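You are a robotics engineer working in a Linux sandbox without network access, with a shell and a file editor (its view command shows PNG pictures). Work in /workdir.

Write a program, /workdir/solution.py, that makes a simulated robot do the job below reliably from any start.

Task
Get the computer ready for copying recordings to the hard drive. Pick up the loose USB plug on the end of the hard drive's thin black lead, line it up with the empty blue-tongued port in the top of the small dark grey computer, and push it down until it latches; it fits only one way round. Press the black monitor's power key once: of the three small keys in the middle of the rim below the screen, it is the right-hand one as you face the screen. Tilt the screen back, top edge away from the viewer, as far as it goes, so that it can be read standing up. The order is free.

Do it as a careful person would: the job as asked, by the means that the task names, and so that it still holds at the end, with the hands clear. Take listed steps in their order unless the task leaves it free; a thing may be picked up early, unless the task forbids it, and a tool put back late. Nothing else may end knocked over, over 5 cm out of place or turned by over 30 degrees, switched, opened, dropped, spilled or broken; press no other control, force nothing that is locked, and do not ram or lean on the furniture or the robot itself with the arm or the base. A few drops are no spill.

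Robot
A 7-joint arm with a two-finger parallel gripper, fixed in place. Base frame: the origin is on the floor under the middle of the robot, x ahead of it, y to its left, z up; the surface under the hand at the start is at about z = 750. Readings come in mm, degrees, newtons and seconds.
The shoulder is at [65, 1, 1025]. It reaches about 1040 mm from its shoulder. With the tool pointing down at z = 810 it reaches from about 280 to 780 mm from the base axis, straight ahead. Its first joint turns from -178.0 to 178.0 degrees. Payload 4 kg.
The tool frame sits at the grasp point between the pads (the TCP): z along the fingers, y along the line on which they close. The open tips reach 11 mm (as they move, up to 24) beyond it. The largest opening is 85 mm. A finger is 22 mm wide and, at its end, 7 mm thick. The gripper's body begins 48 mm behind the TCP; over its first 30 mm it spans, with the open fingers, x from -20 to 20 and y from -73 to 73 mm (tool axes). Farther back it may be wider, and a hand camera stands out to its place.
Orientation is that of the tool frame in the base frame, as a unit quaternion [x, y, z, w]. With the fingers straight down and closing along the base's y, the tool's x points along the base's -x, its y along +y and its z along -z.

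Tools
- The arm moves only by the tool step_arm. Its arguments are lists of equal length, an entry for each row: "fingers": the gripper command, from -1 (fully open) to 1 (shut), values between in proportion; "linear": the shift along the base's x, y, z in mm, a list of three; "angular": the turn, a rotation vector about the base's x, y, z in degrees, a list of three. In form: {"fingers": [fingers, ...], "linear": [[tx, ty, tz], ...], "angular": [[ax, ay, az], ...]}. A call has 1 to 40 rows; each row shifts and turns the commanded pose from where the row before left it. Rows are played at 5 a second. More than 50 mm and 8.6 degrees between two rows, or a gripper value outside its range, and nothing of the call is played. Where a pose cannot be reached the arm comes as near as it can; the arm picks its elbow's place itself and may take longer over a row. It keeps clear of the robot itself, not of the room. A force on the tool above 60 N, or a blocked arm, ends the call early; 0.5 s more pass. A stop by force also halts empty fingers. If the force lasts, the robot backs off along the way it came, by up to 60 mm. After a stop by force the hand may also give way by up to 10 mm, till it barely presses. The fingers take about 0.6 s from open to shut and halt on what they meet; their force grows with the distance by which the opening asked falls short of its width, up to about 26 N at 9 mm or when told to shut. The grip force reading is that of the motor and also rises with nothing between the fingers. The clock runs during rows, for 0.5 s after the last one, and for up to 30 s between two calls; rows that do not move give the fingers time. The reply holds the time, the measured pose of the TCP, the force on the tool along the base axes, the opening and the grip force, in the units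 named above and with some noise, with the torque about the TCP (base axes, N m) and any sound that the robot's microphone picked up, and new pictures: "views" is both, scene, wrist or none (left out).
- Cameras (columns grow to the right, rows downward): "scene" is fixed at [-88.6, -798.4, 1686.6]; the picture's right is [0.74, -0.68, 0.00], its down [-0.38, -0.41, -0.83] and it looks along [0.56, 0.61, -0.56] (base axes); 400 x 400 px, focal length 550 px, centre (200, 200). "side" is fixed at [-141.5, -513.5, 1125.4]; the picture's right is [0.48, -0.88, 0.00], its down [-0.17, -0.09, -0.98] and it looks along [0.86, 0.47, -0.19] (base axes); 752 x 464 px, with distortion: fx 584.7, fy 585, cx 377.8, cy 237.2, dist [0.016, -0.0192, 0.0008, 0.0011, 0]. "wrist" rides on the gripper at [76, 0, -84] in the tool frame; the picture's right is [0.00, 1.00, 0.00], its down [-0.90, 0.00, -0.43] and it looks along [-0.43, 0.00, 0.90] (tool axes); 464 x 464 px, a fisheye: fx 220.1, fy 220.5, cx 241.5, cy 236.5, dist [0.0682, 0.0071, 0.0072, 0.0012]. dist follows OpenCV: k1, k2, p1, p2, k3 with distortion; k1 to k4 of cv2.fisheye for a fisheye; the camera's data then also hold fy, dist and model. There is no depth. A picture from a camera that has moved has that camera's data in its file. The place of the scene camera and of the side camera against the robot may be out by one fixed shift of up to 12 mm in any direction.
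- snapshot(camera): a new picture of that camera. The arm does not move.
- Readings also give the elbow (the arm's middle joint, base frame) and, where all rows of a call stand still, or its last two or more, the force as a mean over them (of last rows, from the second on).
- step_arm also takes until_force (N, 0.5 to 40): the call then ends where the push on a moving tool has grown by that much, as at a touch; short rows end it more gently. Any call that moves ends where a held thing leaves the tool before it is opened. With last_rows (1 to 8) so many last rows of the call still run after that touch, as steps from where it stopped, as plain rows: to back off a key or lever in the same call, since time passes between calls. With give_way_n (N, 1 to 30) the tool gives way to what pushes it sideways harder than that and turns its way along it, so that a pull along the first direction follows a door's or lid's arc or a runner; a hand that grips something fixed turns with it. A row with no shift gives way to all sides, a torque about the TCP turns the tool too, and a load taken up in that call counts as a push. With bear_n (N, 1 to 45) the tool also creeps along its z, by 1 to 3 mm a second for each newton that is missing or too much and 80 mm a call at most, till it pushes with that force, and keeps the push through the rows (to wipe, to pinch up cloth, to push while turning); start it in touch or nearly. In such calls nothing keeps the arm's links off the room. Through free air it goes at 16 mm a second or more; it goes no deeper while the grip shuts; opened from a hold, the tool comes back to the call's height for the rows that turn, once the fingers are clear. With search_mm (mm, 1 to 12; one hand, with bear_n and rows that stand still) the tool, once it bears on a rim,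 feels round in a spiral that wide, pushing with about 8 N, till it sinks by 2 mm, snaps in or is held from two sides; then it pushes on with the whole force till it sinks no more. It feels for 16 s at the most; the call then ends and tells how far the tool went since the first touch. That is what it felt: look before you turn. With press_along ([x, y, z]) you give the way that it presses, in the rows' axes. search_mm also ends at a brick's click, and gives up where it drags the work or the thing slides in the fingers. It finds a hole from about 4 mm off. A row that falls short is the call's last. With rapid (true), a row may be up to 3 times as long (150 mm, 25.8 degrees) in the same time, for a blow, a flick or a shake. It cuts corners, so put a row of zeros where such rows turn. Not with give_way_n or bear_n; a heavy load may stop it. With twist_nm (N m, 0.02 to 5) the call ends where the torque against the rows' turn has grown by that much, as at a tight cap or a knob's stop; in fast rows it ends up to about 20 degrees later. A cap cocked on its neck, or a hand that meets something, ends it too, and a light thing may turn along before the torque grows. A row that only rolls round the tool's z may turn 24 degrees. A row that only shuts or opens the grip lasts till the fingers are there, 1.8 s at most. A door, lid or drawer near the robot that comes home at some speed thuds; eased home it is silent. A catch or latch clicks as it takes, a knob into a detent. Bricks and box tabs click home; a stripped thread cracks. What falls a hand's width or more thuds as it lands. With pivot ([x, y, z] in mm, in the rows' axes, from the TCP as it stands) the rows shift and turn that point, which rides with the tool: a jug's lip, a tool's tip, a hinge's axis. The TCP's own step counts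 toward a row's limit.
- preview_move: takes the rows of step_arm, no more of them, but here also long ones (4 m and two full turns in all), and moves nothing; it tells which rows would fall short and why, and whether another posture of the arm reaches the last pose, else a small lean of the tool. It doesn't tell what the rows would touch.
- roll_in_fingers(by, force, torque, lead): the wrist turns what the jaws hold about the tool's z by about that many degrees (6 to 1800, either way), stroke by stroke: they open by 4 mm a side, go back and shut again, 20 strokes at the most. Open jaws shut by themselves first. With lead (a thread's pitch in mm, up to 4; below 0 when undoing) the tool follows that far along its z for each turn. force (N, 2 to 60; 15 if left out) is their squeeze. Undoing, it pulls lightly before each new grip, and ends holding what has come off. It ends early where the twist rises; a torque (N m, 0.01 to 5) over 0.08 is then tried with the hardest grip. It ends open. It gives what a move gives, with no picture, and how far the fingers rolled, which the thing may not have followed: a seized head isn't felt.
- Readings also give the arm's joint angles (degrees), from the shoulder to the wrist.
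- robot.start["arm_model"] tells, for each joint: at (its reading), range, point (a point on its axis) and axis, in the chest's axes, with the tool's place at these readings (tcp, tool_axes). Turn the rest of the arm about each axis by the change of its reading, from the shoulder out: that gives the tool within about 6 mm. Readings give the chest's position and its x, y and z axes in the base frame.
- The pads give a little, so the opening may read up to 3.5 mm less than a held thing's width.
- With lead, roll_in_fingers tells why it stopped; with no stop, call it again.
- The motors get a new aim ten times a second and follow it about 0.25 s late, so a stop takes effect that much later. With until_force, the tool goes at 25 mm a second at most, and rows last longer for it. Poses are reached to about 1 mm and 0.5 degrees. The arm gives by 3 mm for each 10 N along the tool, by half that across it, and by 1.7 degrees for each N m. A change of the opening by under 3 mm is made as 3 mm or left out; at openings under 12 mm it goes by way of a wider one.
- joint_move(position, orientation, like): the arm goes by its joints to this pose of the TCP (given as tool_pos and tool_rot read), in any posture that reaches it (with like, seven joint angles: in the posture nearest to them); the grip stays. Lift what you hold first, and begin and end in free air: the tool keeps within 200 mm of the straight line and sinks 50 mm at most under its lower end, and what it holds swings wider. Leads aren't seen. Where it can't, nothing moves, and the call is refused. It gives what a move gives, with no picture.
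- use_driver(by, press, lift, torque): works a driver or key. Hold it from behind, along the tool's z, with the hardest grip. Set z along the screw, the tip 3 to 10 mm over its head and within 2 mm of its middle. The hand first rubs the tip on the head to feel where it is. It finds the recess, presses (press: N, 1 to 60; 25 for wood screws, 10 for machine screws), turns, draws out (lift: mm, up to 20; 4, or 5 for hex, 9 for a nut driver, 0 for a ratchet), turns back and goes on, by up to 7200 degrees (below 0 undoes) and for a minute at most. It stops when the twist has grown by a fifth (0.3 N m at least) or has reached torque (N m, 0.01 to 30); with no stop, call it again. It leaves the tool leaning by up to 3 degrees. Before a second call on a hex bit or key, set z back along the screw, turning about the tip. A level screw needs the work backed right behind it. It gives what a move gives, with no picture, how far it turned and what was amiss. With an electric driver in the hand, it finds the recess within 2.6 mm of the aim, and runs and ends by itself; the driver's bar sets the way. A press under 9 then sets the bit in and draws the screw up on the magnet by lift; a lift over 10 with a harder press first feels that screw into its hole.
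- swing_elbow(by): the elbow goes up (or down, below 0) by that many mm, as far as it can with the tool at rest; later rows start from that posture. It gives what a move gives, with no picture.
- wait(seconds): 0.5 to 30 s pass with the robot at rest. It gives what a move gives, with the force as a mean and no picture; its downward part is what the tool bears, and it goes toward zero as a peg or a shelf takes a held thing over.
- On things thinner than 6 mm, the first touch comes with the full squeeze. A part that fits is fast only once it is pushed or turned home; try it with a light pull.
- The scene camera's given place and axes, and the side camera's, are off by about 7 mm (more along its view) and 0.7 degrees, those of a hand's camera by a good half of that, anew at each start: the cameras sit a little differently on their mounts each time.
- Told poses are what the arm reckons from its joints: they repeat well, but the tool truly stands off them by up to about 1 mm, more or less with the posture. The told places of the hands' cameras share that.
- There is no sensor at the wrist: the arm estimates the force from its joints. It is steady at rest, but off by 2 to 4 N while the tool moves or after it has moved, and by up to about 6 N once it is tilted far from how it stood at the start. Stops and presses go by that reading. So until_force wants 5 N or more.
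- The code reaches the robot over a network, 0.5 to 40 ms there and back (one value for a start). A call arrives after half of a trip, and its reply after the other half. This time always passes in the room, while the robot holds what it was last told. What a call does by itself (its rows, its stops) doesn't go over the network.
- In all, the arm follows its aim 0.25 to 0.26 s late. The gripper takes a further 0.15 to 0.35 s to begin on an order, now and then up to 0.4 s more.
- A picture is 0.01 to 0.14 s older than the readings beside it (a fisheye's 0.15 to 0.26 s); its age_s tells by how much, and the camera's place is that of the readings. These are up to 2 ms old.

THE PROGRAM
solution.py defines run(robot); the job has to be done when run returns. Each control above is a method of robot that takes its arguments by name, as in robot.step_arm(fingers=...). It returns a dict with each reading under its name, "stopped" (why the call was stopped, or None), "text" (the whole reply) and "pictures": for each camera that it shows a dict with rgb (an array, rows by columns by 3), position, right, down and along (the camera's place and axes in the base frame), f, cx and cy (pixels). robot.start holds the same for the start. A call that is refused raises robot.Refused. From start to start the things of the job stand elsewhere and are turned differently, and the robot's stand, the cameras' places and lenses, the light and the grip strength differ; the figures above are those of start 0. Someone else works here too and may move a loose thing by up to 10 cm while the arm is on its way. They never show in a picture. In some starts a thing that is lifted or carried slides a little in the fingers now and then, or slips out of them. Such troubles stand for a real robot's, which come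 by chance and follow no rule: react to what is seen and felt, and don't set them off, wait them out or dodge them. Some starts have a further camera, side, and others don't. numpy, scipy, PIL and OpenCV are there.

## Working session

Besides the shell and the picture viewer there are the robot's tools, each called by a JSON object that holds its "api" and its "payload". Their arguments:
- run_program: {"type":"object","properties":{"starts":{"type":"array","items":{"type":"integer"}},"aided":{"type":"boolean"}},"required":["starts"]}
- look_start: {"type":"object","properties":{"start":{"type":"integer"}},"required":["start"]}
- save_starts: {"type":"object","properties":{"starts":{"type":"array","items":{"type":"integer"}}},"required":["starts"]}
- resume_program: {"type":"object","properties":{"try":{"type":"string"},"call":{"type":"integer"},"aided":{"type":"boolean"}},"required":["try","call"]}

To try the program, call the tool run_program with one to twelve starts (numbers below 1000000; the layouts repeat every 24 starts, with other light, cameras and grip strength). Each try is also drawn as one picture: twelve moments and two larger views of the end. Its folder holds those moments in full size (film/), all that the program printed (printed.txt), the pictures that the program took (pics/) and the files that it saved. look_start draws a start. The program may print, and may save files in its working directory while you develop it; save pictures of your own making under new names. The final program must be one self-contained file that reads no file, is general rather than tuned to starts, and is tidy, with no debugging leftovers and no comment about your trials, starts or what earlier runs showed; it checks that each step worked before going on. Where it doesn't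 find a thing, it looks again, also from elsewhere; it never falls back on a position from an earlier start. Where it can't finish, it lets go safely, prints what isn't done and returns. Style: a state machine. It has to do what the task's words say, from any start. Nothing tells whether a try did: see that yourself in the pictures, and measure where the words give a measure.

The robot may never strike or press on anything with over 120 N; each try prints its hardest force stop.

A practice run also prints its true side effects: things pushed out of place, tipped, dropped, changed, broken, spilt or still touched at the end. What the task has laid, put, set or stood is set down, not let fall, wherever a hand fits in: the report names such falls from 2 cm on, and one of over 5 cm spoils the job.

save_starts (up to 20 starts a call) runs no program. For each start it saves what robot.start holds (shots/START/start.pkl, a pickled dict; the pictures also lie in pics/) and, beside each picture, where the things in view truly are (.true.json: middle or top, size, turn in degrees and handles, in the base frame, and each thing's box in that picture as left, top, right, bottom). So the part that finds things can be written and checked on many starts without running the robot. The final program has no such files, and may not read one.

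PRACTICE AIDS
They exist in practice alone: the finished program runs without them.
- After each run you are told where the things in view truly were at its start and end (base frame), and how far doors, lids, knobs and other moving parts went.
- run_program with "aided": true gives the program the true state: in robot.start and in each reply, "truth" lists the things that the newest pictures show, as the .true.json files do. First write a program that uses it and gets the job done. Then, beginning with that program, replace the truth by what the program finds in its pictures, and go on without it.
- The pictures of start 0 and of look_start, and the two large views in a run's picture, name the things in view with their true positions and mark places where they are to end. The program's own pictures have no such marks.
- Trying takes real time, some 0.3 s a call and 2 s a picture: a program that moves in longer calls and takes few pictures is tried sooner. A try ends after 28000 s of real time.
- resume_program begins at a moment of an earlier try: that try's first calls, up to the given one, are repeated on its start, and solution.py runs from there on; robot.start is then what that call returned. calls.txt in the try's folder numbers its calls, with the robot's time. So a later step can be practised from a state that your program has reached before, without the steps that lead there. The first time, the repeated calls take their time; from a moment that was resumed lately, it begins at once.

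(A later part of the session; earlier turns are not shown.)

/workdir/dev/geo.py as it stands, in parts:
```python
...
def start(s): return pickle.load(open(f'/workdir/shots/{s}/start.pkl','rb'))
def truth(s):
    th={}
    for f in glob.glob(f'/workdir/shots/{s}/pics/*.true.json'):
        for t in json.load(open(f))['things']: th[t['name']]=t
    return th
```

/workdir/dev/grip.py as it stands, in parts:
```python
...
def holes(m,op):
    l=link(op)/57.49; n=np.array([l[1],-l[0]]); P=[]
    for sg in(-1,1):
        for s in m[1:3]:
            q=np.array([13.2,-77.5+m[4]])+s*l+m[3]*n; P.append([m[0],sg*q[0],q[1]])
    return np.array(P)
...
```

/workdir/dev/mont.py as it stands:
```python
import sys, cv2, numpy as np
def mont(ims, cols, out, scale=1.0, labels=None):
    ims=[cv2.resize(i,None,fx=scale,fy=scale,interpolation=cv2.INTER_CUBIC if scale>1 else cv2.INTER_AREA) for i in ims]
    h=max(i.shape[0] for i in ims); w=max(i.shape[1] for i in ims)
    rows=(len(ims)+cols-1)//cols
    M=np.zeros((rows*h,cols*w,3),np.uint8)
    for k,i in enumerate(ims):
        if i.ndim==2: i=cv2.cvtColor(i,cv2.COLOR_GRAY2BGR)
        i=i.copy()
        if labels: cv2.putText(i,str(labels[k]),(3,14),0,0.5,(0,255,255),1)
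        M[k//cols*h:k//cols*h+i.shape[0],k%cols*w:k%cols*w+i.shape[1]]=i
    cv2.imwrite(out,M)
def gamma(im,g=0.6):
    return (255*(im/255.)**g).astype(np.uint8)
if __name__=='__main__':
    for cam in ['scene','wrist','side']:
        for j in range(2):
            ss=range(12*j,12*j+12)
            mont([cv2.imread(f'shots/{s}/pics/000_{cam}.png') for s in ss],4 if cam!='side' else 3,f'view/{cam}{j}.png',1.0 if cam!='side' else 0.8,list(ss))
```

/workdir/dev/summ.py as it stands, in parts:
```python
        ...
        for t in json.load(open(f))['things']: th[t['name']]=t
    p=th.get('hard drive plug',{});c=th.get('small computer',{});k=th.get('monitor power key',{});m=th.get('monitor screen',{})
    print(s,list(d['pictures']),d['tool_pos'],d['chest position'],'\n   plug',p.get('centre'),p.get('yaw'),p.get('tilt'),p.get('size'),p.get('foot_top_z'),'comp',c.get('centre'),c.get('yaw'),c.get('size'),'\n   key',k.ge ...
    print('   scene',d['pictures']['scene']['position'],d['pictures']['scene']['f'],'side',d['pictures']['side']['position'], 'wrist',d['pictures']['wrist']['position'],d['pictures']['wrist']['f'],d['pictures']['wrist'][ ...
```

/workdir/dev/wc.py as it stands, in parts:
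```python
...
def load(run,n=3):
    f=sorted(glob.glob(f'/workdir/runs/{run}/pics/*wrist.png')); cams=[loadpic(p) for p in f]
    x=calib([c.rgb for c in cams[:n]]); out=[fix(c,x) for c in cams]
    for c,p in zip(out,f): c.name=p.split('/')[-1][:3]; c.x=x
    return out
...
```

View /workdir/view/a.png

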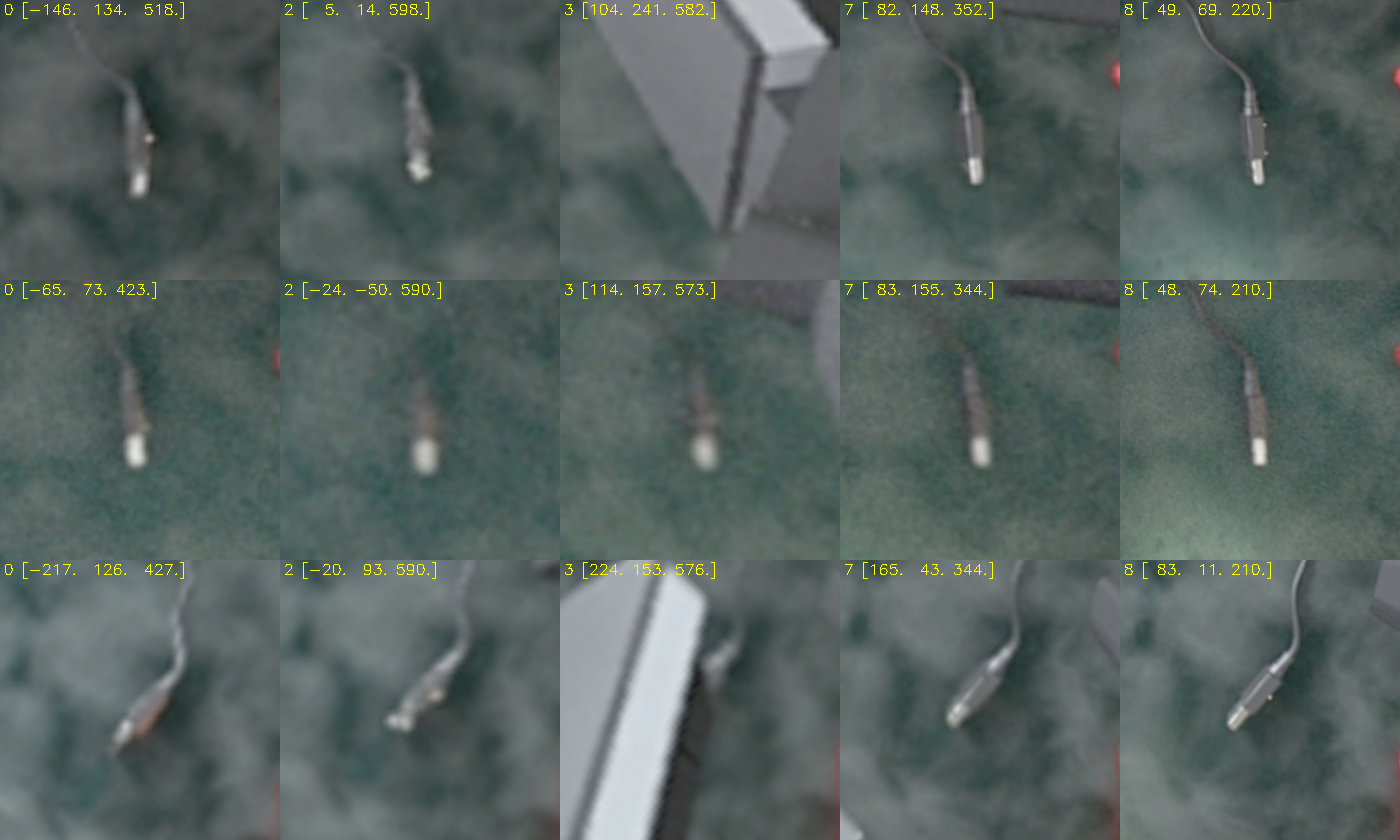

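```bash
mkdir -p /workdir/src && cd /workdir && cat > src/10_base.py <<'E'
import itertools

import cv2
import numpy as np
from scipy import ndimage
from scipy.optimize import least_squares, minimize
from scipy.spatial.transform import Rotation

UP = np.array([0.0, 0.0, 1.0])
DESK = 750.0


# ---------------------------------------------------------------- geometry

def unit(v):
    v = np.asarray(v, float)
    return v / np.linalg.norm(v)


def level(v):
    """The horizontal part of a vector."""
    return np.asarray(v, float) * [1, 1, 0]


def heading(deg):
    return np.array([np.cos(np.radians(deg)), np.sin(np.radians(deg)), 0.0])


def azimuth(v):
    return np.degrees(np.arctan2(v[1], v[0]))


def turn(axis, deg):
    return Rotation.from_rotvec(unit(axis) * np.radians(deg)).as_matrix()


def frame(z, x):
    """Tool axes (as columns) with the fingers along z and the camera on the side x."""
    z = unit(z)
    x = unit(np.asarray(x, float) - z * np.dot(x, z))
    return np.column_stack([x, np.cross(z, x), z])


def leaning(az, lean):
    """Tool axes that point down, raised by `lean` degrees toward `az`, with the camera on top."""
    return turn(heading(az - 90), lean) @ frame(-UP, heading(az))


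def corners(*spans):
    return np.array(list(itertools.product(*spans)), float)


# ---------------------------------------------------------------- cameras

class View:
    """A fisheye picture together with the place and the axes of its camera."""

    def __init__(self, picture, position, axes):
        self.rgb = picture["rgb"]
        self.focal = np.array([picture["f"], picture["fy"]])
        self.centre = np.array([picture["cx"], picture["cy"]]) - 0.5
        self.dist = picture["dist"]
        self.position, self.axes = position, axes

    def project(self, points):
        q = (np.asarray(points, float) - self.position) @ self.axes
        r = np.hypot(q[..., 0], q[..., 1]) + 1e-9
        a = np.arctan2(r, q[..., 2])
        k, s = self.dist, a * a
        bent = a * (1 + s * (k[0] + s * (k[1] + s * (k[2] + s * k[3]))))
        return self.centre + self.focal * q[..., :2] * (bent / r)[..., None]

    def sample(self, image, points):
        """The values of an image of this view at an array (rows, columns, 3) of points."""
        uv = self.project(points).astype(np.float32)
        return cv2.remap(image, uv[..., 0], uv[..., 1], cv2.INTER_LINEAR)

    def pixel_size(self, point):
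        return np.linalg.norm(point - self.position) / self.focal[0]


def plane_grid(centre, half, step, ex=(1, 0, 0), ey=(0, 1, 0)):
    """Points of a square patch; columns run along ex and rows along ey."""
    n = int(round(half / step))
    s = np.arange(-n, n + 1) * step
    return centre + s[None, :, None] * np.asarray(ex) + s[:, None, None] * np.asarray(ey)


def blur(image, sigma):
    return cv2.GaussianBlur(image, (0, 0), sigma)
E
cat > src/40_plug.py <<'E'


# ---------------------------------------------------------------- finding the plug

# Length spans from the tip, half widths and half thicknesses of shell, body and strain relief.
PLUG_PARTS = [((-12, 0), 6.0, 2.25), ((-33, -12), 7.5, 4.0), ((-46, -33), 2.5, 2.5)]
PLUG_MIDDLE = 20.0


def plug_outlines(tip, yaw, on_edge):
    """Corners of the plug's parts as it lies on the desk, each followed by those of its top."""
    axes = np.array([heading(yaw), heading(yaw + 90), UP])
    for span, width, thickness in PLUG_PARTS:
        side, up = (thickness, width) if on_edge else (width, thickness)
        yield tip + corners(span, (-side, side), (-up, up)) @ axes
        if width > thickness:
            yield tip + corners(span, (-side, side), (up,)) @ axes


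def axis_height(on_edge):
    return DESK + (7.5 if on_edge else 4.0)


def band(image, step, grain):
    """Keeps the detail between the picture's grain and the desk's mottling."""
    return blur(image, grain / step) - blur(image, (grain + 2.5) / step)


def plug_match(view, centre, half, step, yaws, on_edge):
    """For each yaw and place of a patch: the share of the picture's detail that a plug explains."""
    centre = level(centre) + axis_height(on_edge) * UP
    grain = max(0.8 * view.pixel_size(centre), 0.7 * step)
    n = int(round(36 / step))
    grid = plane_grid(centre, half + n * step, step)
    rgb = np.log(view.sample(view.rgb.astype(np.float32), grid) + 12)
    channels = [band(rgb.mean(2), step, grain),
                band(4 * (rgb[..., 0] - rgb[..., 1]), step, grain)]
    detail = sum(c * c for c in channels)
    maps = []
    for yaw in yaws:
        masks = []
        for points in plug_outlines(centre + PLUG_MIDDLE * heading(yaw), yaw, on_edge):
            ray = points - view.position
            flat = view.position + ray * ((centre[2] - view.position[2]) / ray[:, 2:])
            fine = np.zeros((4 * (2 * n + 1),) * 2, np.uint8)
            hull = cv2.convexHull(np.int32(16 * (((flat - centre)[:, :2] / step + n) * 4 + 1.5)))
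            cv2.fillConvexPoly(fine, hull, 255, shift=4)
            mask = cv2.resize(fine, (2 * n + 1,) * 2, interpolation=cv2.INTER_AREA)
            masks.append(blur(mask.astype(np.float32) / 255, grain / step))
        shapes = np.array([band(m, step, grain).ravel() for m in masks])
        weight, mix = np.linalg.eigh(shapes @ shapes.T)
        basis = (mix / np.sqrt(np.abs(weight) + 0.01 * weight[-1])).T @ shapes
        explained = sum(cv2.matchTemplate(c, b.reshape(masks[0].shape), cv2.TM_CCORR) ** 2
                        for c in channels for b in basis)
        near = np.float32(blur(np.max(masks, 0), (grain + 4) / step) > 0.02)
        maps.append(explained / (cv2.matchTemplate(detail, near, cv2.TM_CCORR) + 1e-4 * near.sum()))
    return np.array(maps)


def best_plug(views, centre, half, step, yaws, on_edge):
    """The best match over several views: its score, the middle of the plug and its yaw."""
    score = np.mean([plug_match(v, centre, half, step, yaws, on_edge) for v in views], 0)
    k, row, col = np.unravel_index(score.argmax(), score.shape)
    middle = level(plane_grid(centre, half, step)[row, col]) + axis_height(on_edge) * UP
    return score[k, row, col], middle, yaws[k]
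E
cat > dev/core.py <<'E'
"""Loads the pieces in src/ as one namespace (dev only)."""
import glob as _g
for _f in sorted(_g.glob('/workdir/src/*.py')): exec(compile(open(_f).read(),_f,'exec'))
E
cat > dev/t2.py <<'E'
import sys,time; sys.path.insert(0,'/workdir/dev')
import wc, geo, core
from core import *
from mont import *
def V(c): return View(c.p,c.pos,c.R)
def test(tag,c,P):
    v=V(c); t0=time.time(); out=[]
    for e in(True,False):
        s,m,y=best_plug([v],np.array(P,float),25,1.0,np.arange(0,360,10),e)
        s,m,y=best_plug([v],m,3,.5,y+np.arange(-10,11,2),e)
        out.append(f'{s:.2f} {(m-P)[:2].round(1)} {y}')
    print(tag,(c.pos-P).round(),out,round(time.time()-t0,1))
for s in (0,17,23):
    cs=wc.load(f'004_start{s}',2); P=np.array(geo.truth(s)['hard drive plug']['centre'])
    for i in (0,2,7,8): test(f'{s}/{i}',cs[i],P)
D={c.name:c for c in wc.load('006_start0',2)}
for n,P in [('005',(442,-159,757)),('013',(432,1,757)),('018',(432,1,757)),('020',(432,1,757))]: test(n,D[n],np.array(P))
E
python dev/t2.py
```

```text
0/0 [-146.  134.  518.] ['0.54 [22.  -8.5] 20', '0.55 [-5. -1.] 184'] 0.8
0/2 [  5.  14. 598.] ['0.60 [21.5  2.5] 190', '0.59 [-13.5 -14. ] 94'] 0.9
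0/7 [ 82. 148. 352.] ['0.64 [-1.   2.5] 182', '0.48 [-23.5 -14.5] 66'] 0.8
0/8 [ 49.  69. 220.] ['0.60 [-2.   1.5] 182', '0.38 [1. 2.] 10'] 0.8
17/0 [-65.  73. 423.] ['0.56 [-1.  2.] 184', '0.53 [-1.5  1.5] 184'] 0.8
17/2 [-24. -50. 590.] ['0.51 [ 0.5 -1.5] 4', '0.64 [-5.5 -2. ] 182'] 0.9
17/7 [ 83. 155. 344.] ['0.59 [-3.  -0.5] 186', '0.47 [-23.5 -18. ] 70'] 0.8
17/8 [ 48.  74. 210.] ['0.58 [-2.  1.] 184', '0.38 [0.5 0.5] 10'] 0.8
23/0 [-217.  126.  427.] ['0.53 [  4.  -12.5] 334', '0.46 [  2. -10.] 148'] 0.8
23/2 [-20.  93. 590.] ['0.53 [ 23.5 -18.5] 330', '0.54 [ 2.  -2.5] 140'] 0.8
23/7 [165.  43. 344.] ['0.60 [3. 1.] 140', '0.53 [2. 1.] 138'] 0.9
23/8 [ 83.  11. 210.] ['0.57 [-20.5  20. ] 320', '0.54 [-27.  24.] 138'] 0.8
005 [-79.  -7. 163.] ['0.49 [ 3. -1.] 4', '0.29 [ 8.  25.5] 190'] 0.8
013 [-61. -15. 170.] ['0.54 [ 1.5 -4. ] 310', '0.38 [ 2.  -3.5] 310'] 0.8
018 [ 76.  10. 283.] ['0.69 [-20.  23.] 314', '0.54 [3.5 0. ] 320'] 0.8
020 [137.  23. 129.] ['0.54 [-17.5  23. ] 314', '0.32 [-13.  18.] 220'] 0.8
```

```bash
cd /workdir && cat > src/40_plug.py <<'E'


# ---------------------------------------------------------------- finding the plug

PLUG_MIDDLE = 22.0          # from the tip to the middle of the body


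def plug_top(on_edge):
    return DESK + (15.0 if on_edge else 8.0)


def tones(view):
    """Log brightness, and how much redder than green, of each pixel."""
    rgb = np.log(view.rgb.astype(np.float32) + 12)
    return np.dstack([rgb.mean(2), blur(rgb[..., 0] - rgb[..., 1], 0.7)])


def plug_match(view, image, centre, half, step, yaw, on_edge, parts=False):
    """For each place of a patch turned to `yaw`: how clearly a plug's outline shows there."""
    body, shell = (4.0, 2.4) if on_edge else (7.5, 6.0)
    margin = int(40 / step)
    grid = plane_grid(centre, half + margin * step, step, heading(yaw), heading(yaw + 90))
    grain = view.pixel_size(centre)
    patch = blur(view.sample(image, grid), max(0.5 * grain / step, 0.6))
    across, along = (g * max(grain, 1.0) / step for g in np.gradient(patch, axis=(0, 1)))
    size = len(grid) - 2 * margin

    def mean(values, length, width, s, w):
        box = cv2.blur(values, (int(length / step) // 2 * 2 + 1, int(width / step) // 2 * 2 + 1))
        shift = np.float32([[1, 0, -margin - (s + PLUG_MIDDLE) / step], [0, 1, -margin - w / step]])
        return cv2.warpAffine(box, shift, (size, size))

    def grey_edge(inward):
        return np.hypot(inward[..., 0], 3 * np.maximum(inward[..., 1], 0))

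    def bright_edge(inward):
        return np.maximum(inward[..., 0], -0.3 * inward[..., 0])

    edges = [bright_edge(-mean(along, 0, 2 * shell - 1, 0, 0)),
             bright_edge(mean(along, 0, 2 * shell - 1, -12, 0)),
             grey_edge(mean(along, 0, 2 * body - 1, -33, 0))]
    for side in (-1, 1):
        edges += [grey_edge(-side * mean(across, 18, 0, -22.5, side * body)),
                  bright_edge(-side * mean(across, 9, 0, -6, side * shell)),
                  grey_edge(-side * mean(across, 9, 0, -39, side * 2.5))]
    rough = np.hypot(across[..., 0], along[..., 0])
    around = [mean(rough, 8, 20, 9, 0)] + [mean(rough, 36, 5, -18, s * (body + 11)) for s in (-1, 1)]
    if parts: return np.array(edges+around)
    return np.mean(np.log(np.array(edges) + 0.01), 0) - np.log(np.mean(around, 0) + 0.02)


def best_plug(views, centre, half, step, yaws, on_edge):
    """The best match over several views: its score, the middle of the plug's top and its yaw."""
    centre = level(centre) + plug_top(on_edge) * UP
    images = [tones(v) for v in views]
    score = np.array([np.mean([plug_match(v, i, centre, half, step, yaw, on_edge)
                               for v, i in zip(views, images)], 0) for yaw in yaws])
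    k, row, col = np.unravel_index(score.argmax(), score.shape)
    grid = plane_grid(centre, half, step, heading(yaws[k]), heading(yaws[k] + 90))
    return score[k, row, col], grid[row, col], yaws[k]
E
python dev/t2.py
```

```text
0/0 [-146.  134.  518.] ['1.53 [-7.2 -0.3] 176', '1.43 [-5.  -1.5] 176'] 0.2
0/2 [  5.  14. 598.] ['1.49 [ 2.5 -0.5] 176', '1.41 [ 3.  -0.5] 178'] 0.2
0/7 [ 82. 148. 352.] ['1.81 [1.  3.5] 182', '1.40 [-1.   2.3] 186'] 0.2
0/8 [ 49.  69. 220.] ['2.01 [0.5 2.5] 182', '1.28 [-1.5 -0.3] 192'] 0.2
17/0 [-65.  73. 423.] ['1.38 [0. 2.] 178', '1.41 [-0.   0.5] 176'] 0.2
17/2 [-24. -50. 590.] ['1.24 [-3.3 -4. ] 174', '1.40 [-3.3 -4. ] 172'] 0.2
17/7 [ 83. 155. 344.] ['1.35 [0. 0.] 178', '1.35 [-1.4 -0.8] 188'] 0.2
17/8 [ 48.  74. 210.] ['1.58 [0.5 1.5] 184', '1.04 [-1.5 -0.3] 190'] 0.2
23/0 [-217.  126.  427.] ['1.41 [-7.4 -2.9] 130', '1.10 [-4.  -5.3] 130'] 0.2
23/2 [-20.  93. 590.] ['1.26 [ 0.1 -2.5] 130', '1.29 [ 0.8 -3.2] 134'] 0.2
23/7 [165.  43. 344.] ['1.39 [6.6 1.6] 142', '1.31 [3.5 1. ] 142'] 0.2
23/8 [ 83.  11. 210.] ['1.70 [3.5 0.3] 136', '1.16 [1.1 0.3] 148'] 0.2
005 [-79.  -7. 163.] ['1.88 [-4.  -1.5] 184', '0.96 [-1.   0.5] 178'] 0.2
013 [-61. -15. 170.] ['1.56 [-1.5 -1.3] 134', '0.95 [-1.7 -1.2] 138'] 0.2
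018 [ 76.  10. 283.] ['1.64 [2.6 1.7] 136', '1.13 [0.2 1.1] 142'] 0.2
020 [137.  23. 129.] ['1.81 [5.1 2.2] 136', '1.26 [0.  3.9] 138'] 0.2
```

```bash
cd /workdir && cat > dev/ov.py <<'E'
import sys; sys.path.insert(0,'/workdir/dev')
from core import *
from mont import *
def plug_overlay(v,mid,yaw,on_edge=True,half=35,step=.2,col=(0,255,255)):
    """mid = middle of body top"""
    g=plane_grid(mid,half,step,(0,-1,0),(-1,0,0)); im=gamma(v.sample(v.rgb,g)[...,::-1],.6).copy()
    A=np.array([heading(yaw),heading(yaw+90),UP]); tip=mid+PLUG_MIDDLE*A[0]-(7.5 if on_edge else 4)*UP
    for span,w,t in [((-12,0),6,2.25),((-33,-12),7.5,4),((-46,-33),.1,.1)]:
        s,u=(t,w) if on_edge else (w,t); P=tip+corners(span,(-s,s),(-u,u))@A
        r=P-v.position; F=v.position+r*((mid[2]-v.position[2])/r[:,2:]); uv=np.c_[-(F-mid)[:,1],-(F-mid)[:,0]]/step+len(g)//2
        for p,top in zip(uv,P[:,2]>tip[2]): cv2.circle(im,tuple(int(x) for x in p.round()),2,col if top else (0,0,255),-1)
    return im
E
cat > /tmp/a.py <<'E'
import sys; sys.path.insert(0,'/workdir/dev')
import wc
from ov import *
def V(c): return View(c.p,c.pos,c.R)
D={c.name:c for c in wc.load('006_start0',2)}; print(D['005'].x)
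ims=[plug_overlay(V(D[n]),np.array(P,float)+heading(y),y) for n,P,y in [('005',(442,-159,765),184),('013',(432,1,765),136),('018',(432,1,765),136),('020',(432,1,765),136)]]
mont(ims,4,'view/a.png')
E
python /tmp/a.py; cat dev/cal3.py | head -60
```

```text
[ 0.88413359  0.24295615 -6.8429211   0.00927128 -0.05242305 -0.11247557]
from cal2 import *
import cal
np.set_printoptions(suppress=True,linewidth=200)
out={}
for s in (0,3,13):
    rec=pickle.load(open(f'runs/005_start{s}/rec.pkl','rb'))[:-1]
    cams=[Cam(r['pictures']['wrist']) for r in rec]
    Rt=[Rot.from_quat(r['tool_rot']).as_matrix() for r in rec]
    # told camera minus tool
    A=np.vstack([np.hstack([R,np.eye(3)]) for R in Rt]); b=np.concatenate([c.pos-r['tool_pos'] for c,r in zip(cams,rec)])
    sol=np.linalg.lstsq(A,b,rcond=None)[0]; print('mount+base offset',sol.round(2),(A@sol-b).std().round(2))
    Rm=Rot.from_matrix([R.T@c.R for R,c in zip(Rt,cams)]).mean().as_matrix(); print(Rm.round(4))
    o=np.array([470,90,750.]); x=np.zeros(7)
    for it,S in enumerate((14,4)):
        M=matches(cams,x,o,size=420,res=1.2,h=18,S=S); x=least_squares(resid,x,args=(cams,M,100),loss='cauchy',f_scale=(3,1)[it],x_scale=[1,1,1,.1,.1,.1,1],diff_step=None).x
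    def px(c,v): return c.proj(c.pos+v@c.R.T)
    M=[(i,j,px(cams[i],a)[::2],px(cams[j],b)[::2],((np.linalg.norm(a,axis=1)+np.linalg.norm(b,axis=1))/1000)[::2]) for i,j,a,b in M]
    print(s,x.round(2),sum(len(m[2]) for m in M))
    for src in('told','tool'):
        cs=[Cam(c.p) for c in cams]
        if src=='tool':
            for c,r,R in zip(cs,rec,Rt): c.pos=np.array(r['tool_pos'])+c.R@Rm.T@np.array([76,0,-84.])
        for nm,sg,pv in(('base',[10,10,10,1,1,1,10,.01,.01,.01,.01,.01,1,1],0),('intr',[10,10,10,1,1,1,10,3,5,5,3,1,1,1],0))+((('intr+pv',[10,10,10,1,1,1,10,3,5,5,3,1,1,1],1),) if src=='tool' else ()):
            sig=np.array(sg+([.3,.3,.3,.05,.05,.05]*len(cams) if pv else [])); x0=np.zeros(len(sig)); x0[:7]=x
            so=least_squares(res2,x0,args=(cs,M,sig,pv),x_scale=sig,max_nfev=12)
            print(s,src,nm,so.x[:14].round(2),round(so.cost),np.median(abs(so.fun[:-len(sig)])*.5).round(2))
            if pv: print('pv std',so.x[14:].reshape(-1,6).std(0).round(2))
    out[s]=(so.x[:14],Rm)
pickle.dump(out,open('dev/cal3.pkl','wb'))
```

View /workdir/view/a.png

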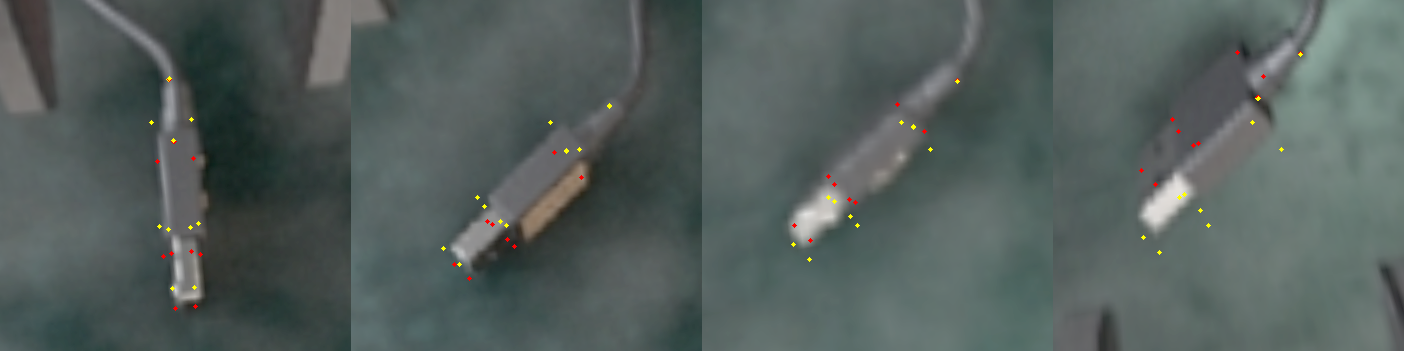

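```bash
cd /workdir && cat dev/cal2.py | head -50; cat dev/cal.py | head -50; cat > /tmp/a.py <<'E'
import sys,pickle; sys.path.insert(0,'/workdir/dev')
import wc, numpy as np
o=pickle.load(open('dev/cal3.pkl','rb'))
for s in (0,3,13):
    cs=wc.load(f'005_start{s}',3); print(s,o[s][0].round(2),'\n  holes',cs[0].x.round(2),'\n',o[s][1].round(4), {k:cs[0].p[k] for k in('f','fy','cx','cy','age_s')})
E
python /tmp/a.py
```

```text
from cal import *
def corr2(c,x,e=None):
    d=corrected(c,x); d.fx=c.fx*(1+x[7]/100); d.fy=c.fy*(1+x[7]/100+x[11]/100); d.cx=c.cx+x[8]; d.cy=c.cy+x[9]; d.dist=c.dist+np.array([x[10]/100,0,0,0])
    if e is not None: d.pos=d.pos+e[:3]; d.R=Rot.from_rotvec(np.radians(e[3:])).as_matrix()@d.R
    return d
def res2(x,cams,M,sig,pv):
    cc=[corr2(c,x,x[14+6*k:20+6*k] if pv else None) for k,c in enumerate(cams)]; r=[]
    n=np.array([np.radians(x[12]),np.radians(x[13]),1])
    for i,j,a,b,sc in M:
        P=[cc[i].hit(a,[450,0,750+x[6]],n),cc[j].hit(b,[450,0,750+x[6]],n)]
        r.append(((P[0]-P[1])[:,:2]/sc[:,None]).ravel())
    r=np.concatenate(r); 
    r=np.sign(r)*np.sqrt(np.log1p((r/.7)**2))*.7/.5
    return np.r_[r,x/sig]
if __name__=='__main__':
  np.set_printoptions(suppress=True,linewidth=200)
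  for run,s in(('004_start0',0),('004_start17',17),('004_start23',23)):
    f=sorted(glob.glob(f'runs/{run}/pics/*wrist.png')); cams=[loadpic(p) for p in f]
    o=np.array(truth(s)['hard drive plug']['centre'],float); o[2]=750
    cams=[cams[i] for i in (0,1,2,3,4,7,8)]
    x0,M=calib(cams,o,100)
    def px(c,v): return c.proj(c.pos+v@c.R.T)
    M=[(i,j,px(cams[i],a),px(cams[j],b),(np.linalg.norm(a,axis=1)+np.linalg.norm(b,axis=1))/1000) for i,j,a,b in M]
    for nm,sg,pv in(('base',[10,10,10,1,1,1,10,.01,.01,.01,.01,.01,.001,.001],0),('tilt',[10,10,10,1,1,1,10,.01,.01,.01,.01,.01,1,1],0),('intr',[10,10,10,1,1,1,10,3,5,5,3,1,.001,.001],0),('pv',[10,10,10,1,1,1,1,.01,.01,.01,.01,.01,.001,.001],1),('intr+pv',[10,10,10,1,1,1,1,3,5,5,3,1,.001,.001],1)):
        sig=np.array(sg+([.4,.4,.4,.05,.05,.05]*len(cams) if pv else []))
        sol=least_squares(res2,np.zeros(len(sig)),args=(cams,M,sig,pv),x_scale=sig,max_nfev=25)
        print(s,nm,sol.x[:14].round(2),round(sol.cost),np.median(abs(sol.fun[:-len(sig)])*.5).round(2))
        if nm=='intr+pv': print(sol.x[14:].reshape(-1,6).round(2))
import sys,glob,time; sys.path.insert(0,'/workdir/dev')
from geo import *; from mont import *
from scipy.optimize import least_squares
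UP=np.array([0,0,1.])
def corrected(c,x):
    d=Cam(c.p); d.pos=c.pos+c.R@x[:3]; d.R=c.R@Rot.from_rotvec(np.radians(x[3:6])).as_matrix(); return d
def free_mask(c):
    v,u=np.mgrid[:464,:464]; u=u-c.cx; v=v-c.cy
    m=(np.hypot(u,v)<250)&((v<15)|((abs(u)<55)&(v<100)))
    return m.astype(np.uint8)
def plan(c,o,size,res):
    u=(np.arange(int(size/res))+0.5)*res-size/2
    P=o+np.stack(np.broadcast_arrays(u[None,:],u[:,None],0*u[:,None]),-1)
    m=c.proj(P).astype(np.float32)
    im=cv2.remap(c.rgb.astype(np.float32),m[...,0],m[...,1],cv2.INTER_CUBIC)
    ok=cv2.remap(free_mask(c),m[...,0],m[...,1],cv2.INTER_NEAREST)>0
    d=P-c.pos; ok&=-d[...,2]/np.linalg.norm(d,axis=-1)>0.6
    s=cv2.GaussianBlur(im,(0,0),2)
    desk=(s[...,1]>s[...,0]*1.02)
    g=np.log(np.maximum(im.mean(2),0)+15)
    g=cv2.GaussianBlur(g,(0,0),1.0)-cv2.GaussianBlur(g,(0,0),5)
    return np.clip(g,-0.12,0.12),ok,desk,P
def matches(cams,x,o,size=900,res=2.,h=16,S=8):
    cc=[corrected(c,x) for c in cams]; pl=[plan(c,o,size,res) for c in cc]; out=[]
    n=pl[0][0].shape[0]
    for i in range(len(cc)):
        for j in range(i+1,len(cc)):
            a,b=pl[i],pl[j]; A=[];B=[]
            for y in range(h+S,n-h-S,h):
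                for u in range(h+S,n-h-S,h):
                    w=np.s_[y-h:y+h+1,u-h:u+h+1]
                    if not(a[1][w].all() and b[1][w].all()) or a[2][w].mean()<0.8 or b[2][w].mean()<0.8: continue
                    r=cv2.matchTemplate(b[0][y-h-S:y+h+S+1,u-h-S:u+h+S+1],a[0][w],cv2.TM_CCOEFF_NORMED)
                    _,v,_,(px,py)=cv2.minMaxLoc(r)
                    if v<0.6 or not(0<px<2*S and 0<py<2*S): continue
                    dx=0.5*(r[py,px-1]-r[py,px+1])/(r[py,px-1]-2*v+r[py,px+1]); dy=0.5*(r[py-1,px]-r[py+1,px])/(r[py-1,px]-2*v+r[py+1,px])
                    A.append(a[3][y,u]); B.append(a[3][y,u]+res*np.array([px+dx-S,py+dy-S,0]))
            if A:
                out.append((i,j,(np.array(A)-cc[i].pos)@cc[i].R,(np.array(B)-cc[j].pos)@cc[j].R))
    return out
def resid(x,cams,M,zs=2.):
    cc=[corrected(c,x) for c in cams]; r=[]
    for i,j,a,b in M:
        P=[]
        for c,v in((cc[i],a),(cc[j],b)):
            v=v@c.R.T; P.append(c.pos+v*((750+x[6]-c.pos[2])/v[:,2])[:,None])
        sc=(np.linalg.norm(a,axis=1)+np.linalg.norm(b,axis=1))/1000
        r.append(((P[0]-P[1])[:,:2]/sc[:,None]).ravel())
    return np.concatenate(r+[x[:3]/30,x[3:6]/3,[x[6]/zs]])
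def calib(cams,o,zs=2.,verbose=False):
0 [ 1.04 -0.15 -6.15 -0.16  0.16 -0.13 -0.36  0.21 -0.36 -0.35 -0.22 -0.05 -0.02 -0.13] 
  holes [ 0.97  0.17 -6.94 -0.   -0.05 -0.09] 
 [[-0.0002 -0.9024 -0.431 ]
 [ 1.     -0.0001 -0.0005]
 [ 0.0004 -0.431   0.9024]] {'f': 220.1, 'fy': 220.5, 'cx': 241.5, 'cy': 236.5, 'age_s': 0.226}
3 [ 4.42 -2.22  8.38 -0.14 -0.17  0.07  0.3   0.41 -0.05 -0.09 -0.23 -0.06 -0.01 -0.02] 
  holes [ 3.75 -2.28  8.8   0.   -0.19 -0.13] 
 [[ 0.0006 -0.9027 -0.4303]
 [ 1.      0.0007 -0.0001]
 [ 0.0003 -0.4303  0.9027]] {'f': 220.1, 'fy': 220.5, 'cx': 241.5, 'cy': 236.5, 'age_s': 0.229}
13 [ 0.18 -0.19  1.83 -0.24 -0.25 -0.    0.96  0.28 -0.11 -0.1  -0.14 -0.06 -0.14  0.  ] 
  holes [-0.57 -0.2   1.73 -0.   -0.17 -0.19] 
 [[-0.0007 -0.9028 -0.43  ]
 [ 1.     -0.0006 -0.0005]
 [ 0.0002 -0.43    0.9028]] {'f': 220.1, 'fy': 220.5, 'cx': 241.5, 'cy': 236.5, 'age_s': 0.204}
```

```bash
cd /workdir && cat > src/20_arm.py <<'E'


# ---------------------------------------------------------------- the arm and its camera

class Trouble(Exception):
    """A step did not work out as it should."""


# The hand camera's nominal mount, and four holes in the open fingers' links (tool frame).
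MOUNT = np.array([76.0, 0.0, -84.0])
MOUNT_AXES = turn([0, 1, 0], -25.5) @ np.array([[0, -1, 0], [1, 0, 0], [0, 0, 1.0]])
LINK_HOLES = np.array([[18, -29.95, -54], [18, -24.2, -60.65], [18, 29.95, -54], [18, 24.2, -60.65]])


def calibrate(picture):
    """The hand camera's true place and axes in the tool frame, from where it sees the holes."""
    def mounted(error):
        twist = Rotation.from_rotvec(np.radians(error[3:])).as_matrix()
        return View(picture, MOUNT + error[:3], MOUNT_AXES @ twist)

    grey = np.log(picture["rgb"].astype(np.float32).mean(2) + 8)
    dark = blur(grey, 4.5) - blur(grey, 1.8)
    across = np.arange(-14, 14.1, 0.7)
    shifts = corners(across, across, np.arange(-24, 24.1, 1.5)) @ MOUNT_AXES.T
    uv = mounted(np.zeros(6)).project(LINK_HOLES - shifts[:, None])
    depth = ndimage.map_coordinates(dark, [uv[..., 1], uv[..., 0]], order=1)
    seen = []
    for u, v in np.rint(uv[(np.minimum(depth, 0.15).sum(1) + depth.min(1)).argmax()]).astype(int):
        row, col = np.unravel_index(dark[v - 4:v + 5, u - 4:u + 5].argmax(), (9, 9))
        u, v = u + col - 4, v + row - 4
        seen.append([u + summit(dark[v, u - 1:u + 2]), v + summit(dark[v - 1:v + 2, u])])
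    fit = least_squares(lambda e: np.r_[(mounted(e).project(LINK_HOLES) - seen).ravel() / 0.4,
                                        e[3:] / 0.25], np.zeros(6))
    camera = mounted(fit.x)
    return camera.position, camera.axes


def summit(three):
    """Where the parabola through three neighbouring values peaks, counted from the middle one."""
    a, b, c = three
    return float(np.clip(0.5 * (a - c) / min(a - 2 * b + c, -1e-9), -1, 1))


class Arm:
    """Moves to absolute poses and keeps the latest readings."""

    def __init__(self, robot):
        self.robot, self.reply, self.fingers = robot, robot.start, -1.0
        self.mount = MOUNT, MOUNT_AXES

    @property
    def position(self):
        return np.array(self.reply["tool_pos"], float)

    @property
    def axes(self):
        return Rotation.from_quat(self.reply["tool_rot"]).as_matrix()

    @property
    def opening(self):
        return self.reply["opening"]

    def rows(self, linear, angular, **options):
        self.reply = self.robot.step_arm(
            fingers=[self.fingers] * len(linear), linear=np.asarray(linear).tolist(),
            angular=np.asarray(angular).tolist(), **options)
        return self.reply["stopped"]

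    def hold(self, count, **options):
        return self.rows(np.zeros((count, 3)), np.zeros((count, 3)), **options)

    def move(self, position=None, axes=None, step=35.0, **options):
        """A straight move; returns why it was stopped, or None."""
        shift = np.zeros(3) if position is None else position - self.position
        spin = np.zeros(3) if axes is None else np.degrees(
            Rotation.from_matrix(axes @ self.axes.T).as_rotvec())
        count = int(max(np.linalg.norm(shift) / step, np.linalg.norm(spin) / 6)) + 1
        for done in range(0, count, 40):
            n = min(40, count - done)
            if self.rows([shift / count] * n, [spin / count] * n, **options):
                break
        return self.reply["stopped"]

    def go(self, position=None, axes=None, step=35.0):
        """A move through free air that has to arrive."""
        stopped = self.move(position, axes, step)
        if stopped:
            raise Trouble(stopped)
        if position is not None and np.linalg.norm(position - self.position) > 8:
            raise Trouble("a pose is out of reach")

    def repose(self, position, axes, like):
        quaternion = Rotation.from_matrix(axes).as_quat()
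        self.reply = self.robot.joint_move(position=list(map(float, position)),
                                           orientation=quaternion.tolist(), like=list(map(float, like)))

    def grip(self, opening, count=5):
        self.fingers = 1 - 2 * opening / 85
        return self.hold(count)

    def picture(self):
        self.hold(3, views="wrist")
        return self.reply["pictures"]["wrist"]

    def look(self):
        picture = self.picture()
        return View(picture, self.position + self.axes @ self.mount[0], self.axes @ self.mount[1])
E
cat > dev/har.py <<'E'
"""Dev harness: logs every call, records views."""
import sys,pickle; sys.path.insert(0,'/workdir/dev')
import numpy as np
SKIP=('time','tool_pos','tool_rot','contact_force','ft_torque','opening','finger_force','joint angles','elbow','chest position','chest axes',"joints allow a turn about the tool's z of",'mean force')
def LOG(*a):
    with open('log.txt','a') as f: print(*a,file=f)
class Spy:
    def __init__(s,r): s.r=r; s.start=r.start; s.Refused=r.Refused; s.n=0; s.last=r.start; s.T={t['name']:t for t in r.start.get('truth',[])}
    def __getattr__(s,k):
        f=getattr(s.r,k)
        def g(**a):
            l=f(**a)
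            if k=='preview_move': return l
            s.n+=1
            for t in l.get('truth',[]): s.T[t['name']]=t
            if 'tool_pos' in l:
                s.last=l
                ex=[x for x in l['text'].split('\n') if x.split(':')[0] not in SKIP and 'picture' not in x]
                LOG(s.n,k[:5],l['time'],l['tool_pos'],'F',l['contact_force'],'o',l['opening'],l['finger_force'],'q',[round(x) for x in l['joint angles']],l['stopped'] or '',ex or '','PIC' if l.get('pictures') else '')
            return l
        return g
def keep(v,tag,spy=None):
    with open('views.pkl','ab') as f: pickle.dump((tag,v.rgb,v.focal,v.centre,v.dist,v.position,v.axes,dict(spy.T) if spy else {}),f)
    return v
def views(run):
    import core; out=[]
    with open(f'/workdir/runs/{run}/views.pkl','rb') as f:
        while True:
            try: t=pickle.load(f)
            except EOFError: return out
            v=core.View.__new__(core.View); v.tag,v.rgb,v.focal,v.centre,v.dist,v.position,v.axes,v.T=t; out.append(v)
E
cat > solution.py <<'E'
import sys; sys.path.insert(0,'/workdir/dev')
from har import *
from core import *
def run(robot):
    robot=Spy(robot); a=Arm(robot); T=robot.T
    def tr(): LOG('    TRUTH',T['hard drive plug']['centre'],T['hard drive plug']['foot_top_z'],T.get('external hard drive',{}).get('centre'),T.get('external hard drive',{}).get('yaw'))
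    def look(tag): v=keep(a.look(),tag,robot); tr(); return v
    def find(vs,c):
        r=[]
        for e in(True,False):
            s,m,y=best_plug(vs,c,40,1.0,np.arange(0,360,10),e); s,m,y=best_plug(vs,m,3,.5,y+np.arange(-10,11,2),e); r.append((s,m,y,e)); LOG('    FIND',round(s,2),m.round(1),y,e)
        return max(r,key=lambda x:x[0])
    pl=np.array(T['hard drive plug']['centre']); cc=T['small computer']; c=np.array(cc['centre'])
    ex=heading(cc['yaw']); ey=heading(cc['yaw']+90); port=c+65*UP-27.2*ex-69.5*ey
    h=max([-ex,ey],key=lambda v:v@port); flat=h@ey>.5
    p=a.position; p[2]=1240; a.go(p); a.mount=calibrate(a.picture()); LOG(a.mount[0])
    t=heading(185); R=frame(-UP,t)
    a.repose([380,-60,1240],R,[-10,0,0,80,0,90,-165])
    a.go(np.array([400,-100,950]),R); a.grip(35,1)
    G=level(pl)
    a.go(G+830*UP,R); find([look('first')],pl)
    a.go(G+777*UP,R,10); a.grip(0); look('held')
    a.go(G+800*UP,R,8)
    S=np.array([420,140,0.]); t2=heading(150); R2=frame(-UP,t2)
    a.go(S+800*UP,R2,15); look('carried')
    if flat:
        R2=turn(t2,42)@R2
        a.go(S+800*UP,R2); a.move(S+765*UP,R2,3,until_force=6); look('rolled'); robot.snapshot(camera='side')
        a.fingers=1-2*22/85; a.move(a.position+5*UP,None,1.5); a.hold(3); look('opened'); robot.snapshot(camera='side')
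    else:
        a.go(S+777.5*UP,R2,5); a.grip(30)
    a.go(a.position-60*R2[:,2],None,10); s,m,y,e=find([look('released')],S); robot.snapshot(camera='side')
    a.go(level(m)+880*UP,frame(-UP,t2))
    a.go(None,turn(UP,90)@a.axes); vs=[look('side')]; a.go(None,turn(UP,89)@a.axes); vs+=[look('behind')]
    s,m,y,e=find(vs,m)
    if flat and e: return
    b=np.radians(80 if flat else 68); t=heading(y); z=np.cos(b)*t-np.sin(b)*UP; R=frame(z,-UP)
    def grasp(m): 
        tip=level(m)+PLUG_MIDDLE*t; return tip,tip-37*t+751.2*UP-R@[11,0,24.5]
    a.grip(35,1); a.go(grasp(m)[1]-50*z,R); s,m,y,e=find([look('hover')],m)
    tip,G=grasp(m)
    a.go(G,R,8); a.grip(0); look('regrasp')
    TIP=a.axes.T@(tip+(754 if flat else 757.5)*UP-a.position); LOG('TIP',TIP)
    a.go(a.position+80*UP,None,15); look('lifted')
    az=azimuth(port-[60,0,0]); bb=np.degrees(b)
    a.go(np.array([60,0,900])+420*heading(az),leaning(az,bb-90),20)
    a.go(np.array([60,0,960])+580*heading(az),leaning(az,bb),20); look('pitched')
    Ri=leaning(azimuth(h),bb)
    a.go(port+25*UP-Ri@TIP,Ri,15); look('over'); robot.snapshot(camera='side')
    a.go(port+3*UP-Ri@TIP,Ri,5); look('near')
    a.move(port-12*UP-Ri@TIP,Ri,1,until_force=8); look('touch')
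    a.hold(10,bear_n=20,search_mm=4,press_along=[0,0,-1]); look('searched'); robot.snapshot(camera='side'); LOG('tip',a.position+a.axes@TIP-port)
E
```

```text
(no output)
```

{"api": "run_program", "payload": {"starts": [0,17], "aided": true}}

```text
start 0: the program ran to its end; ended at 106 s after 44 calls; force stops 0; side effects: usb plug is still touched; picture: runs/008_start0/film.png
truly, at the start (base frame, mm): hard drive plug middle [442.0, -159.0, 757.0], turned 33.0 degrees; small computer middle [878.0, 175.0, 815.0], turned 172.0 degrees; monitor power key middle [621.0, -348.0, 820.0], slid to -0.0 (shut 0.0, open 1.0); monitor screen middle [636.0, -334.0, 962.0], turned to 0.0 degrees (shut -15.0, open 4.0)
truly, at the end (base frame, mm): hard drive plug middle [910.0, 242.0, 903.0], turned 169.0 degrees; small computer middle [878.0, 175.0, 815.0], turned 172.0 degrees; monitor power key middle [621.0, -348.0, 820.0], slid to -0.0 (shut 0.0, open 1.0); monitor screen middle [636.0, -334.0, 962.0], turned to 0.0 degrees (shut -15.0, open 4.0); hard drive lead middle [795.0, 165.0, 855.0]; video plug middle [799.0, 125.0, 895.0], turned 172.0 degrees; stubby screwdriver middle [925.0, 370.0, 766.0], turned -65.0 degrees; ukulele capo middle [732.0, 292.0, 755.0], turned -90.0 degrees; capo lever middle [739.0, 265.0, 755.0], turned to 0.0 degrees (shut 0.0, open -24.0); wax tin lid middle [785.0, 435.0, 768.0], turned -90.0 degrees; wax tin middle [785.0, 435.0, 760.0], turned -90.0 degrees; computer cord middle [913.0, -10.0, 796.0]; external hard drive middle [727.0, 14.0, 758.0], turned -139.0 degrees; computer plug middle [1018.0, -60.0, 880.0], turned -90.0 degrees; wiping sponge middle [900.0, 570.0, 766.0]; shelf light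 cord middle [925.0, 500.0, 1179.0]
truly, parts that move: monitor power key slides from 0 (shut) to 1 (open) mm: -0 at the start, -0 to -0 on the way, -0 at the end; monitor screen turns from -15 (shut) to 4 (open) degrees: 0 at the start, 0 to 0 on the way, 0 at the end; pliers handle turns from 0 (shut) to 62 (open) degrees: -0 at the start, -0 to -0 on the way, -0 at the end; tuner display turns from -150 (shut) to 150 (open) degrees: -0 at the start, -0 to -0 on the way, -0 at the end; tuner power button slides from 0 (shut) to 1 (open) mm: -0 at the start, -0 to -0 on the way, -0 at the end; mahogany ukulele c string tuning peg turns from 0 (shut) to 360 (open) degrees: -0 at the start, -0 to -0 on the way, -0 at the end; mahogany ukulele g string tuning peg turns from 0 (shut) to 360 (open) degrees: -0 at the start, -0 to -0 on the way, -0 at the end; monitor dimmer key slides from 0 (shut) to 1 (open) mm: -0 at the start, -0 to -0 on the way, -0 at the end

start 17: the program crashed; ended at 32 s after 22 calls; force stops 0; side effects: none; picture: runs/008_start17/film.png
truly, at the start (base frame, mm): hard drive plug middle [442.0, -159.0, 757.0], turned 33.0 degrees; small computer middle [898.0, 94.0, 815.0], turned -74.0 degrees; monitor screen middle [636.0, -334.0, 962.0], turned to 0.0 degrees (shut -15.0, open 4.0); hard drive lead middle [540.0, -27.0, 753.0]; tuner display middle [516.0, -295.0, 800.0], turned to -0.0 degrees (shut -150.0, open 150.0); pliers handle middle [433.0, -278.0, 758.0], turned to -0.0 degrees (shut 0.0, open 62.0); clip tuner middle [513.0, -304.0, 774.0], turned -26.0 degrees; side cutting pliers middle [352.0, -279.0, 757.0], turned -90.0 degrees; mahogany ukulele c string tuning peg middle [460.0, -318.0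, 768.0], turned to -0.0 degrees (shut 0.0, open 360.0); tuner clip lever middle [510.0, -309.0, 761.0], turned to -3.3 degrees (shut -3.0, open 20.0); mahogany ukulele g string tuning peg middle [445.0, -349.0, 776.0], turned to -0.0 degrees (shut 0.0, open 360.0); external hard drive middle [690.0, -25.0, 758.0], turned -90.0 degrees; monitor middle [660.0, -320.0, 844.0], turned -59.0 degrees; mahogany ukulele e string tuning peg middle [536.0, -355.0, 767.0], turned to -0.0 degrees (shut 0.0, open 360.0); mahogany ukulele a string tuning peg middle [521.0, -386.0, 776.0], turned to -0.0 degrees (shut 0.0, open 360.0)
truly, at the end (base frame, mm): hard drive plug middle [411.0, 134.0, 757.0], turned -116.0 degrees; small computer middle [898.0, 94.0, 815.0], turned -74.0 degrees; monitor screen middle [636.0, -334.0, 962.0], turned to 0.0 degrees (shut -15.0, open 4.0); hard drive lead middle [568.0, 61.0, 753.0]; external hard drive middle [690.0, -25.0, 758.0], turned -90.0 degrees; capo lever middle [739.0, 265.0, 755.0], turned to 0.0 degrees (shut 0.0, open -24.0); ukulele capo middle [732.0, 292.0, 755.0], turned -90.0 degrees; side cutting pliers middle [352.0, -279.0, 757.0], turned -90.0 degrees; pliers handle middle [433.0, -278.0, 758.0], turned to -0.0 degrees (shut 0.0, open 62.0); tuner display middle [516.0, -295.0, 800.0], turned to -0.0 degrees (shut -150.0, open 150.0); monitor video lead middle [788.0, -113.0, 786.0]
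truly, parts that move: monitor screen turns from -15 (shut) to 4 (open) degrees: 0 at the start, 0 to 0 on the way, 0 at the end; tuner display turns from -150 (shut) to 150 (open) degrees: -0 at the start, -0 to -0 on the way, -0 at the end; pliers handle turns from 0 (shut) to 62 (open) degrees: -0 at the start, -0 to -0 on the way, -0 at the end; mahogany ukulele c string tuning peg turns from 0 (shut) to 360 (open) degrees: -0 at the start, -0 to -0 on the way, -0 at the end; tuner clip lever turns from -3 (shut) to 20 (open) degrees: -3.3 at the start, -3.3 to -3.3 on the way, -3.3 at the end; mahogany ukulele g string tuning peg turns from 0 (shut) to 360 (open) degrees: -0 at the start, -0 to -0 on the way, -0 at the end; mahogany ukulele e string tuning peg turns from 0 (shut) to 360 (open) degrees: -0 at the start, -0 to -0 on the way, -0 at the end; mahogany ukulele a string tuning peg turns from 0 (shut) to 360 (open) degrees: -0 at the start, -0 to -0 on the way, -0 at the end
Traceback (most recent call last):
  File "solution.py", line 32, in run
    a.go(a.position-60*R2[:,2],None,10); s,m,y,e=find([look('released')],S); robot.snapshot(camera='side')
    ~~~~^^^^^^^^^^^^^^^^^^^^^^^^^^^^^^^
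  File "/workdir/src/20_arm.py", line 90, in go
    raise Trouble("a pose is out of reach")
core.Trouble: a pose is out of reach
```

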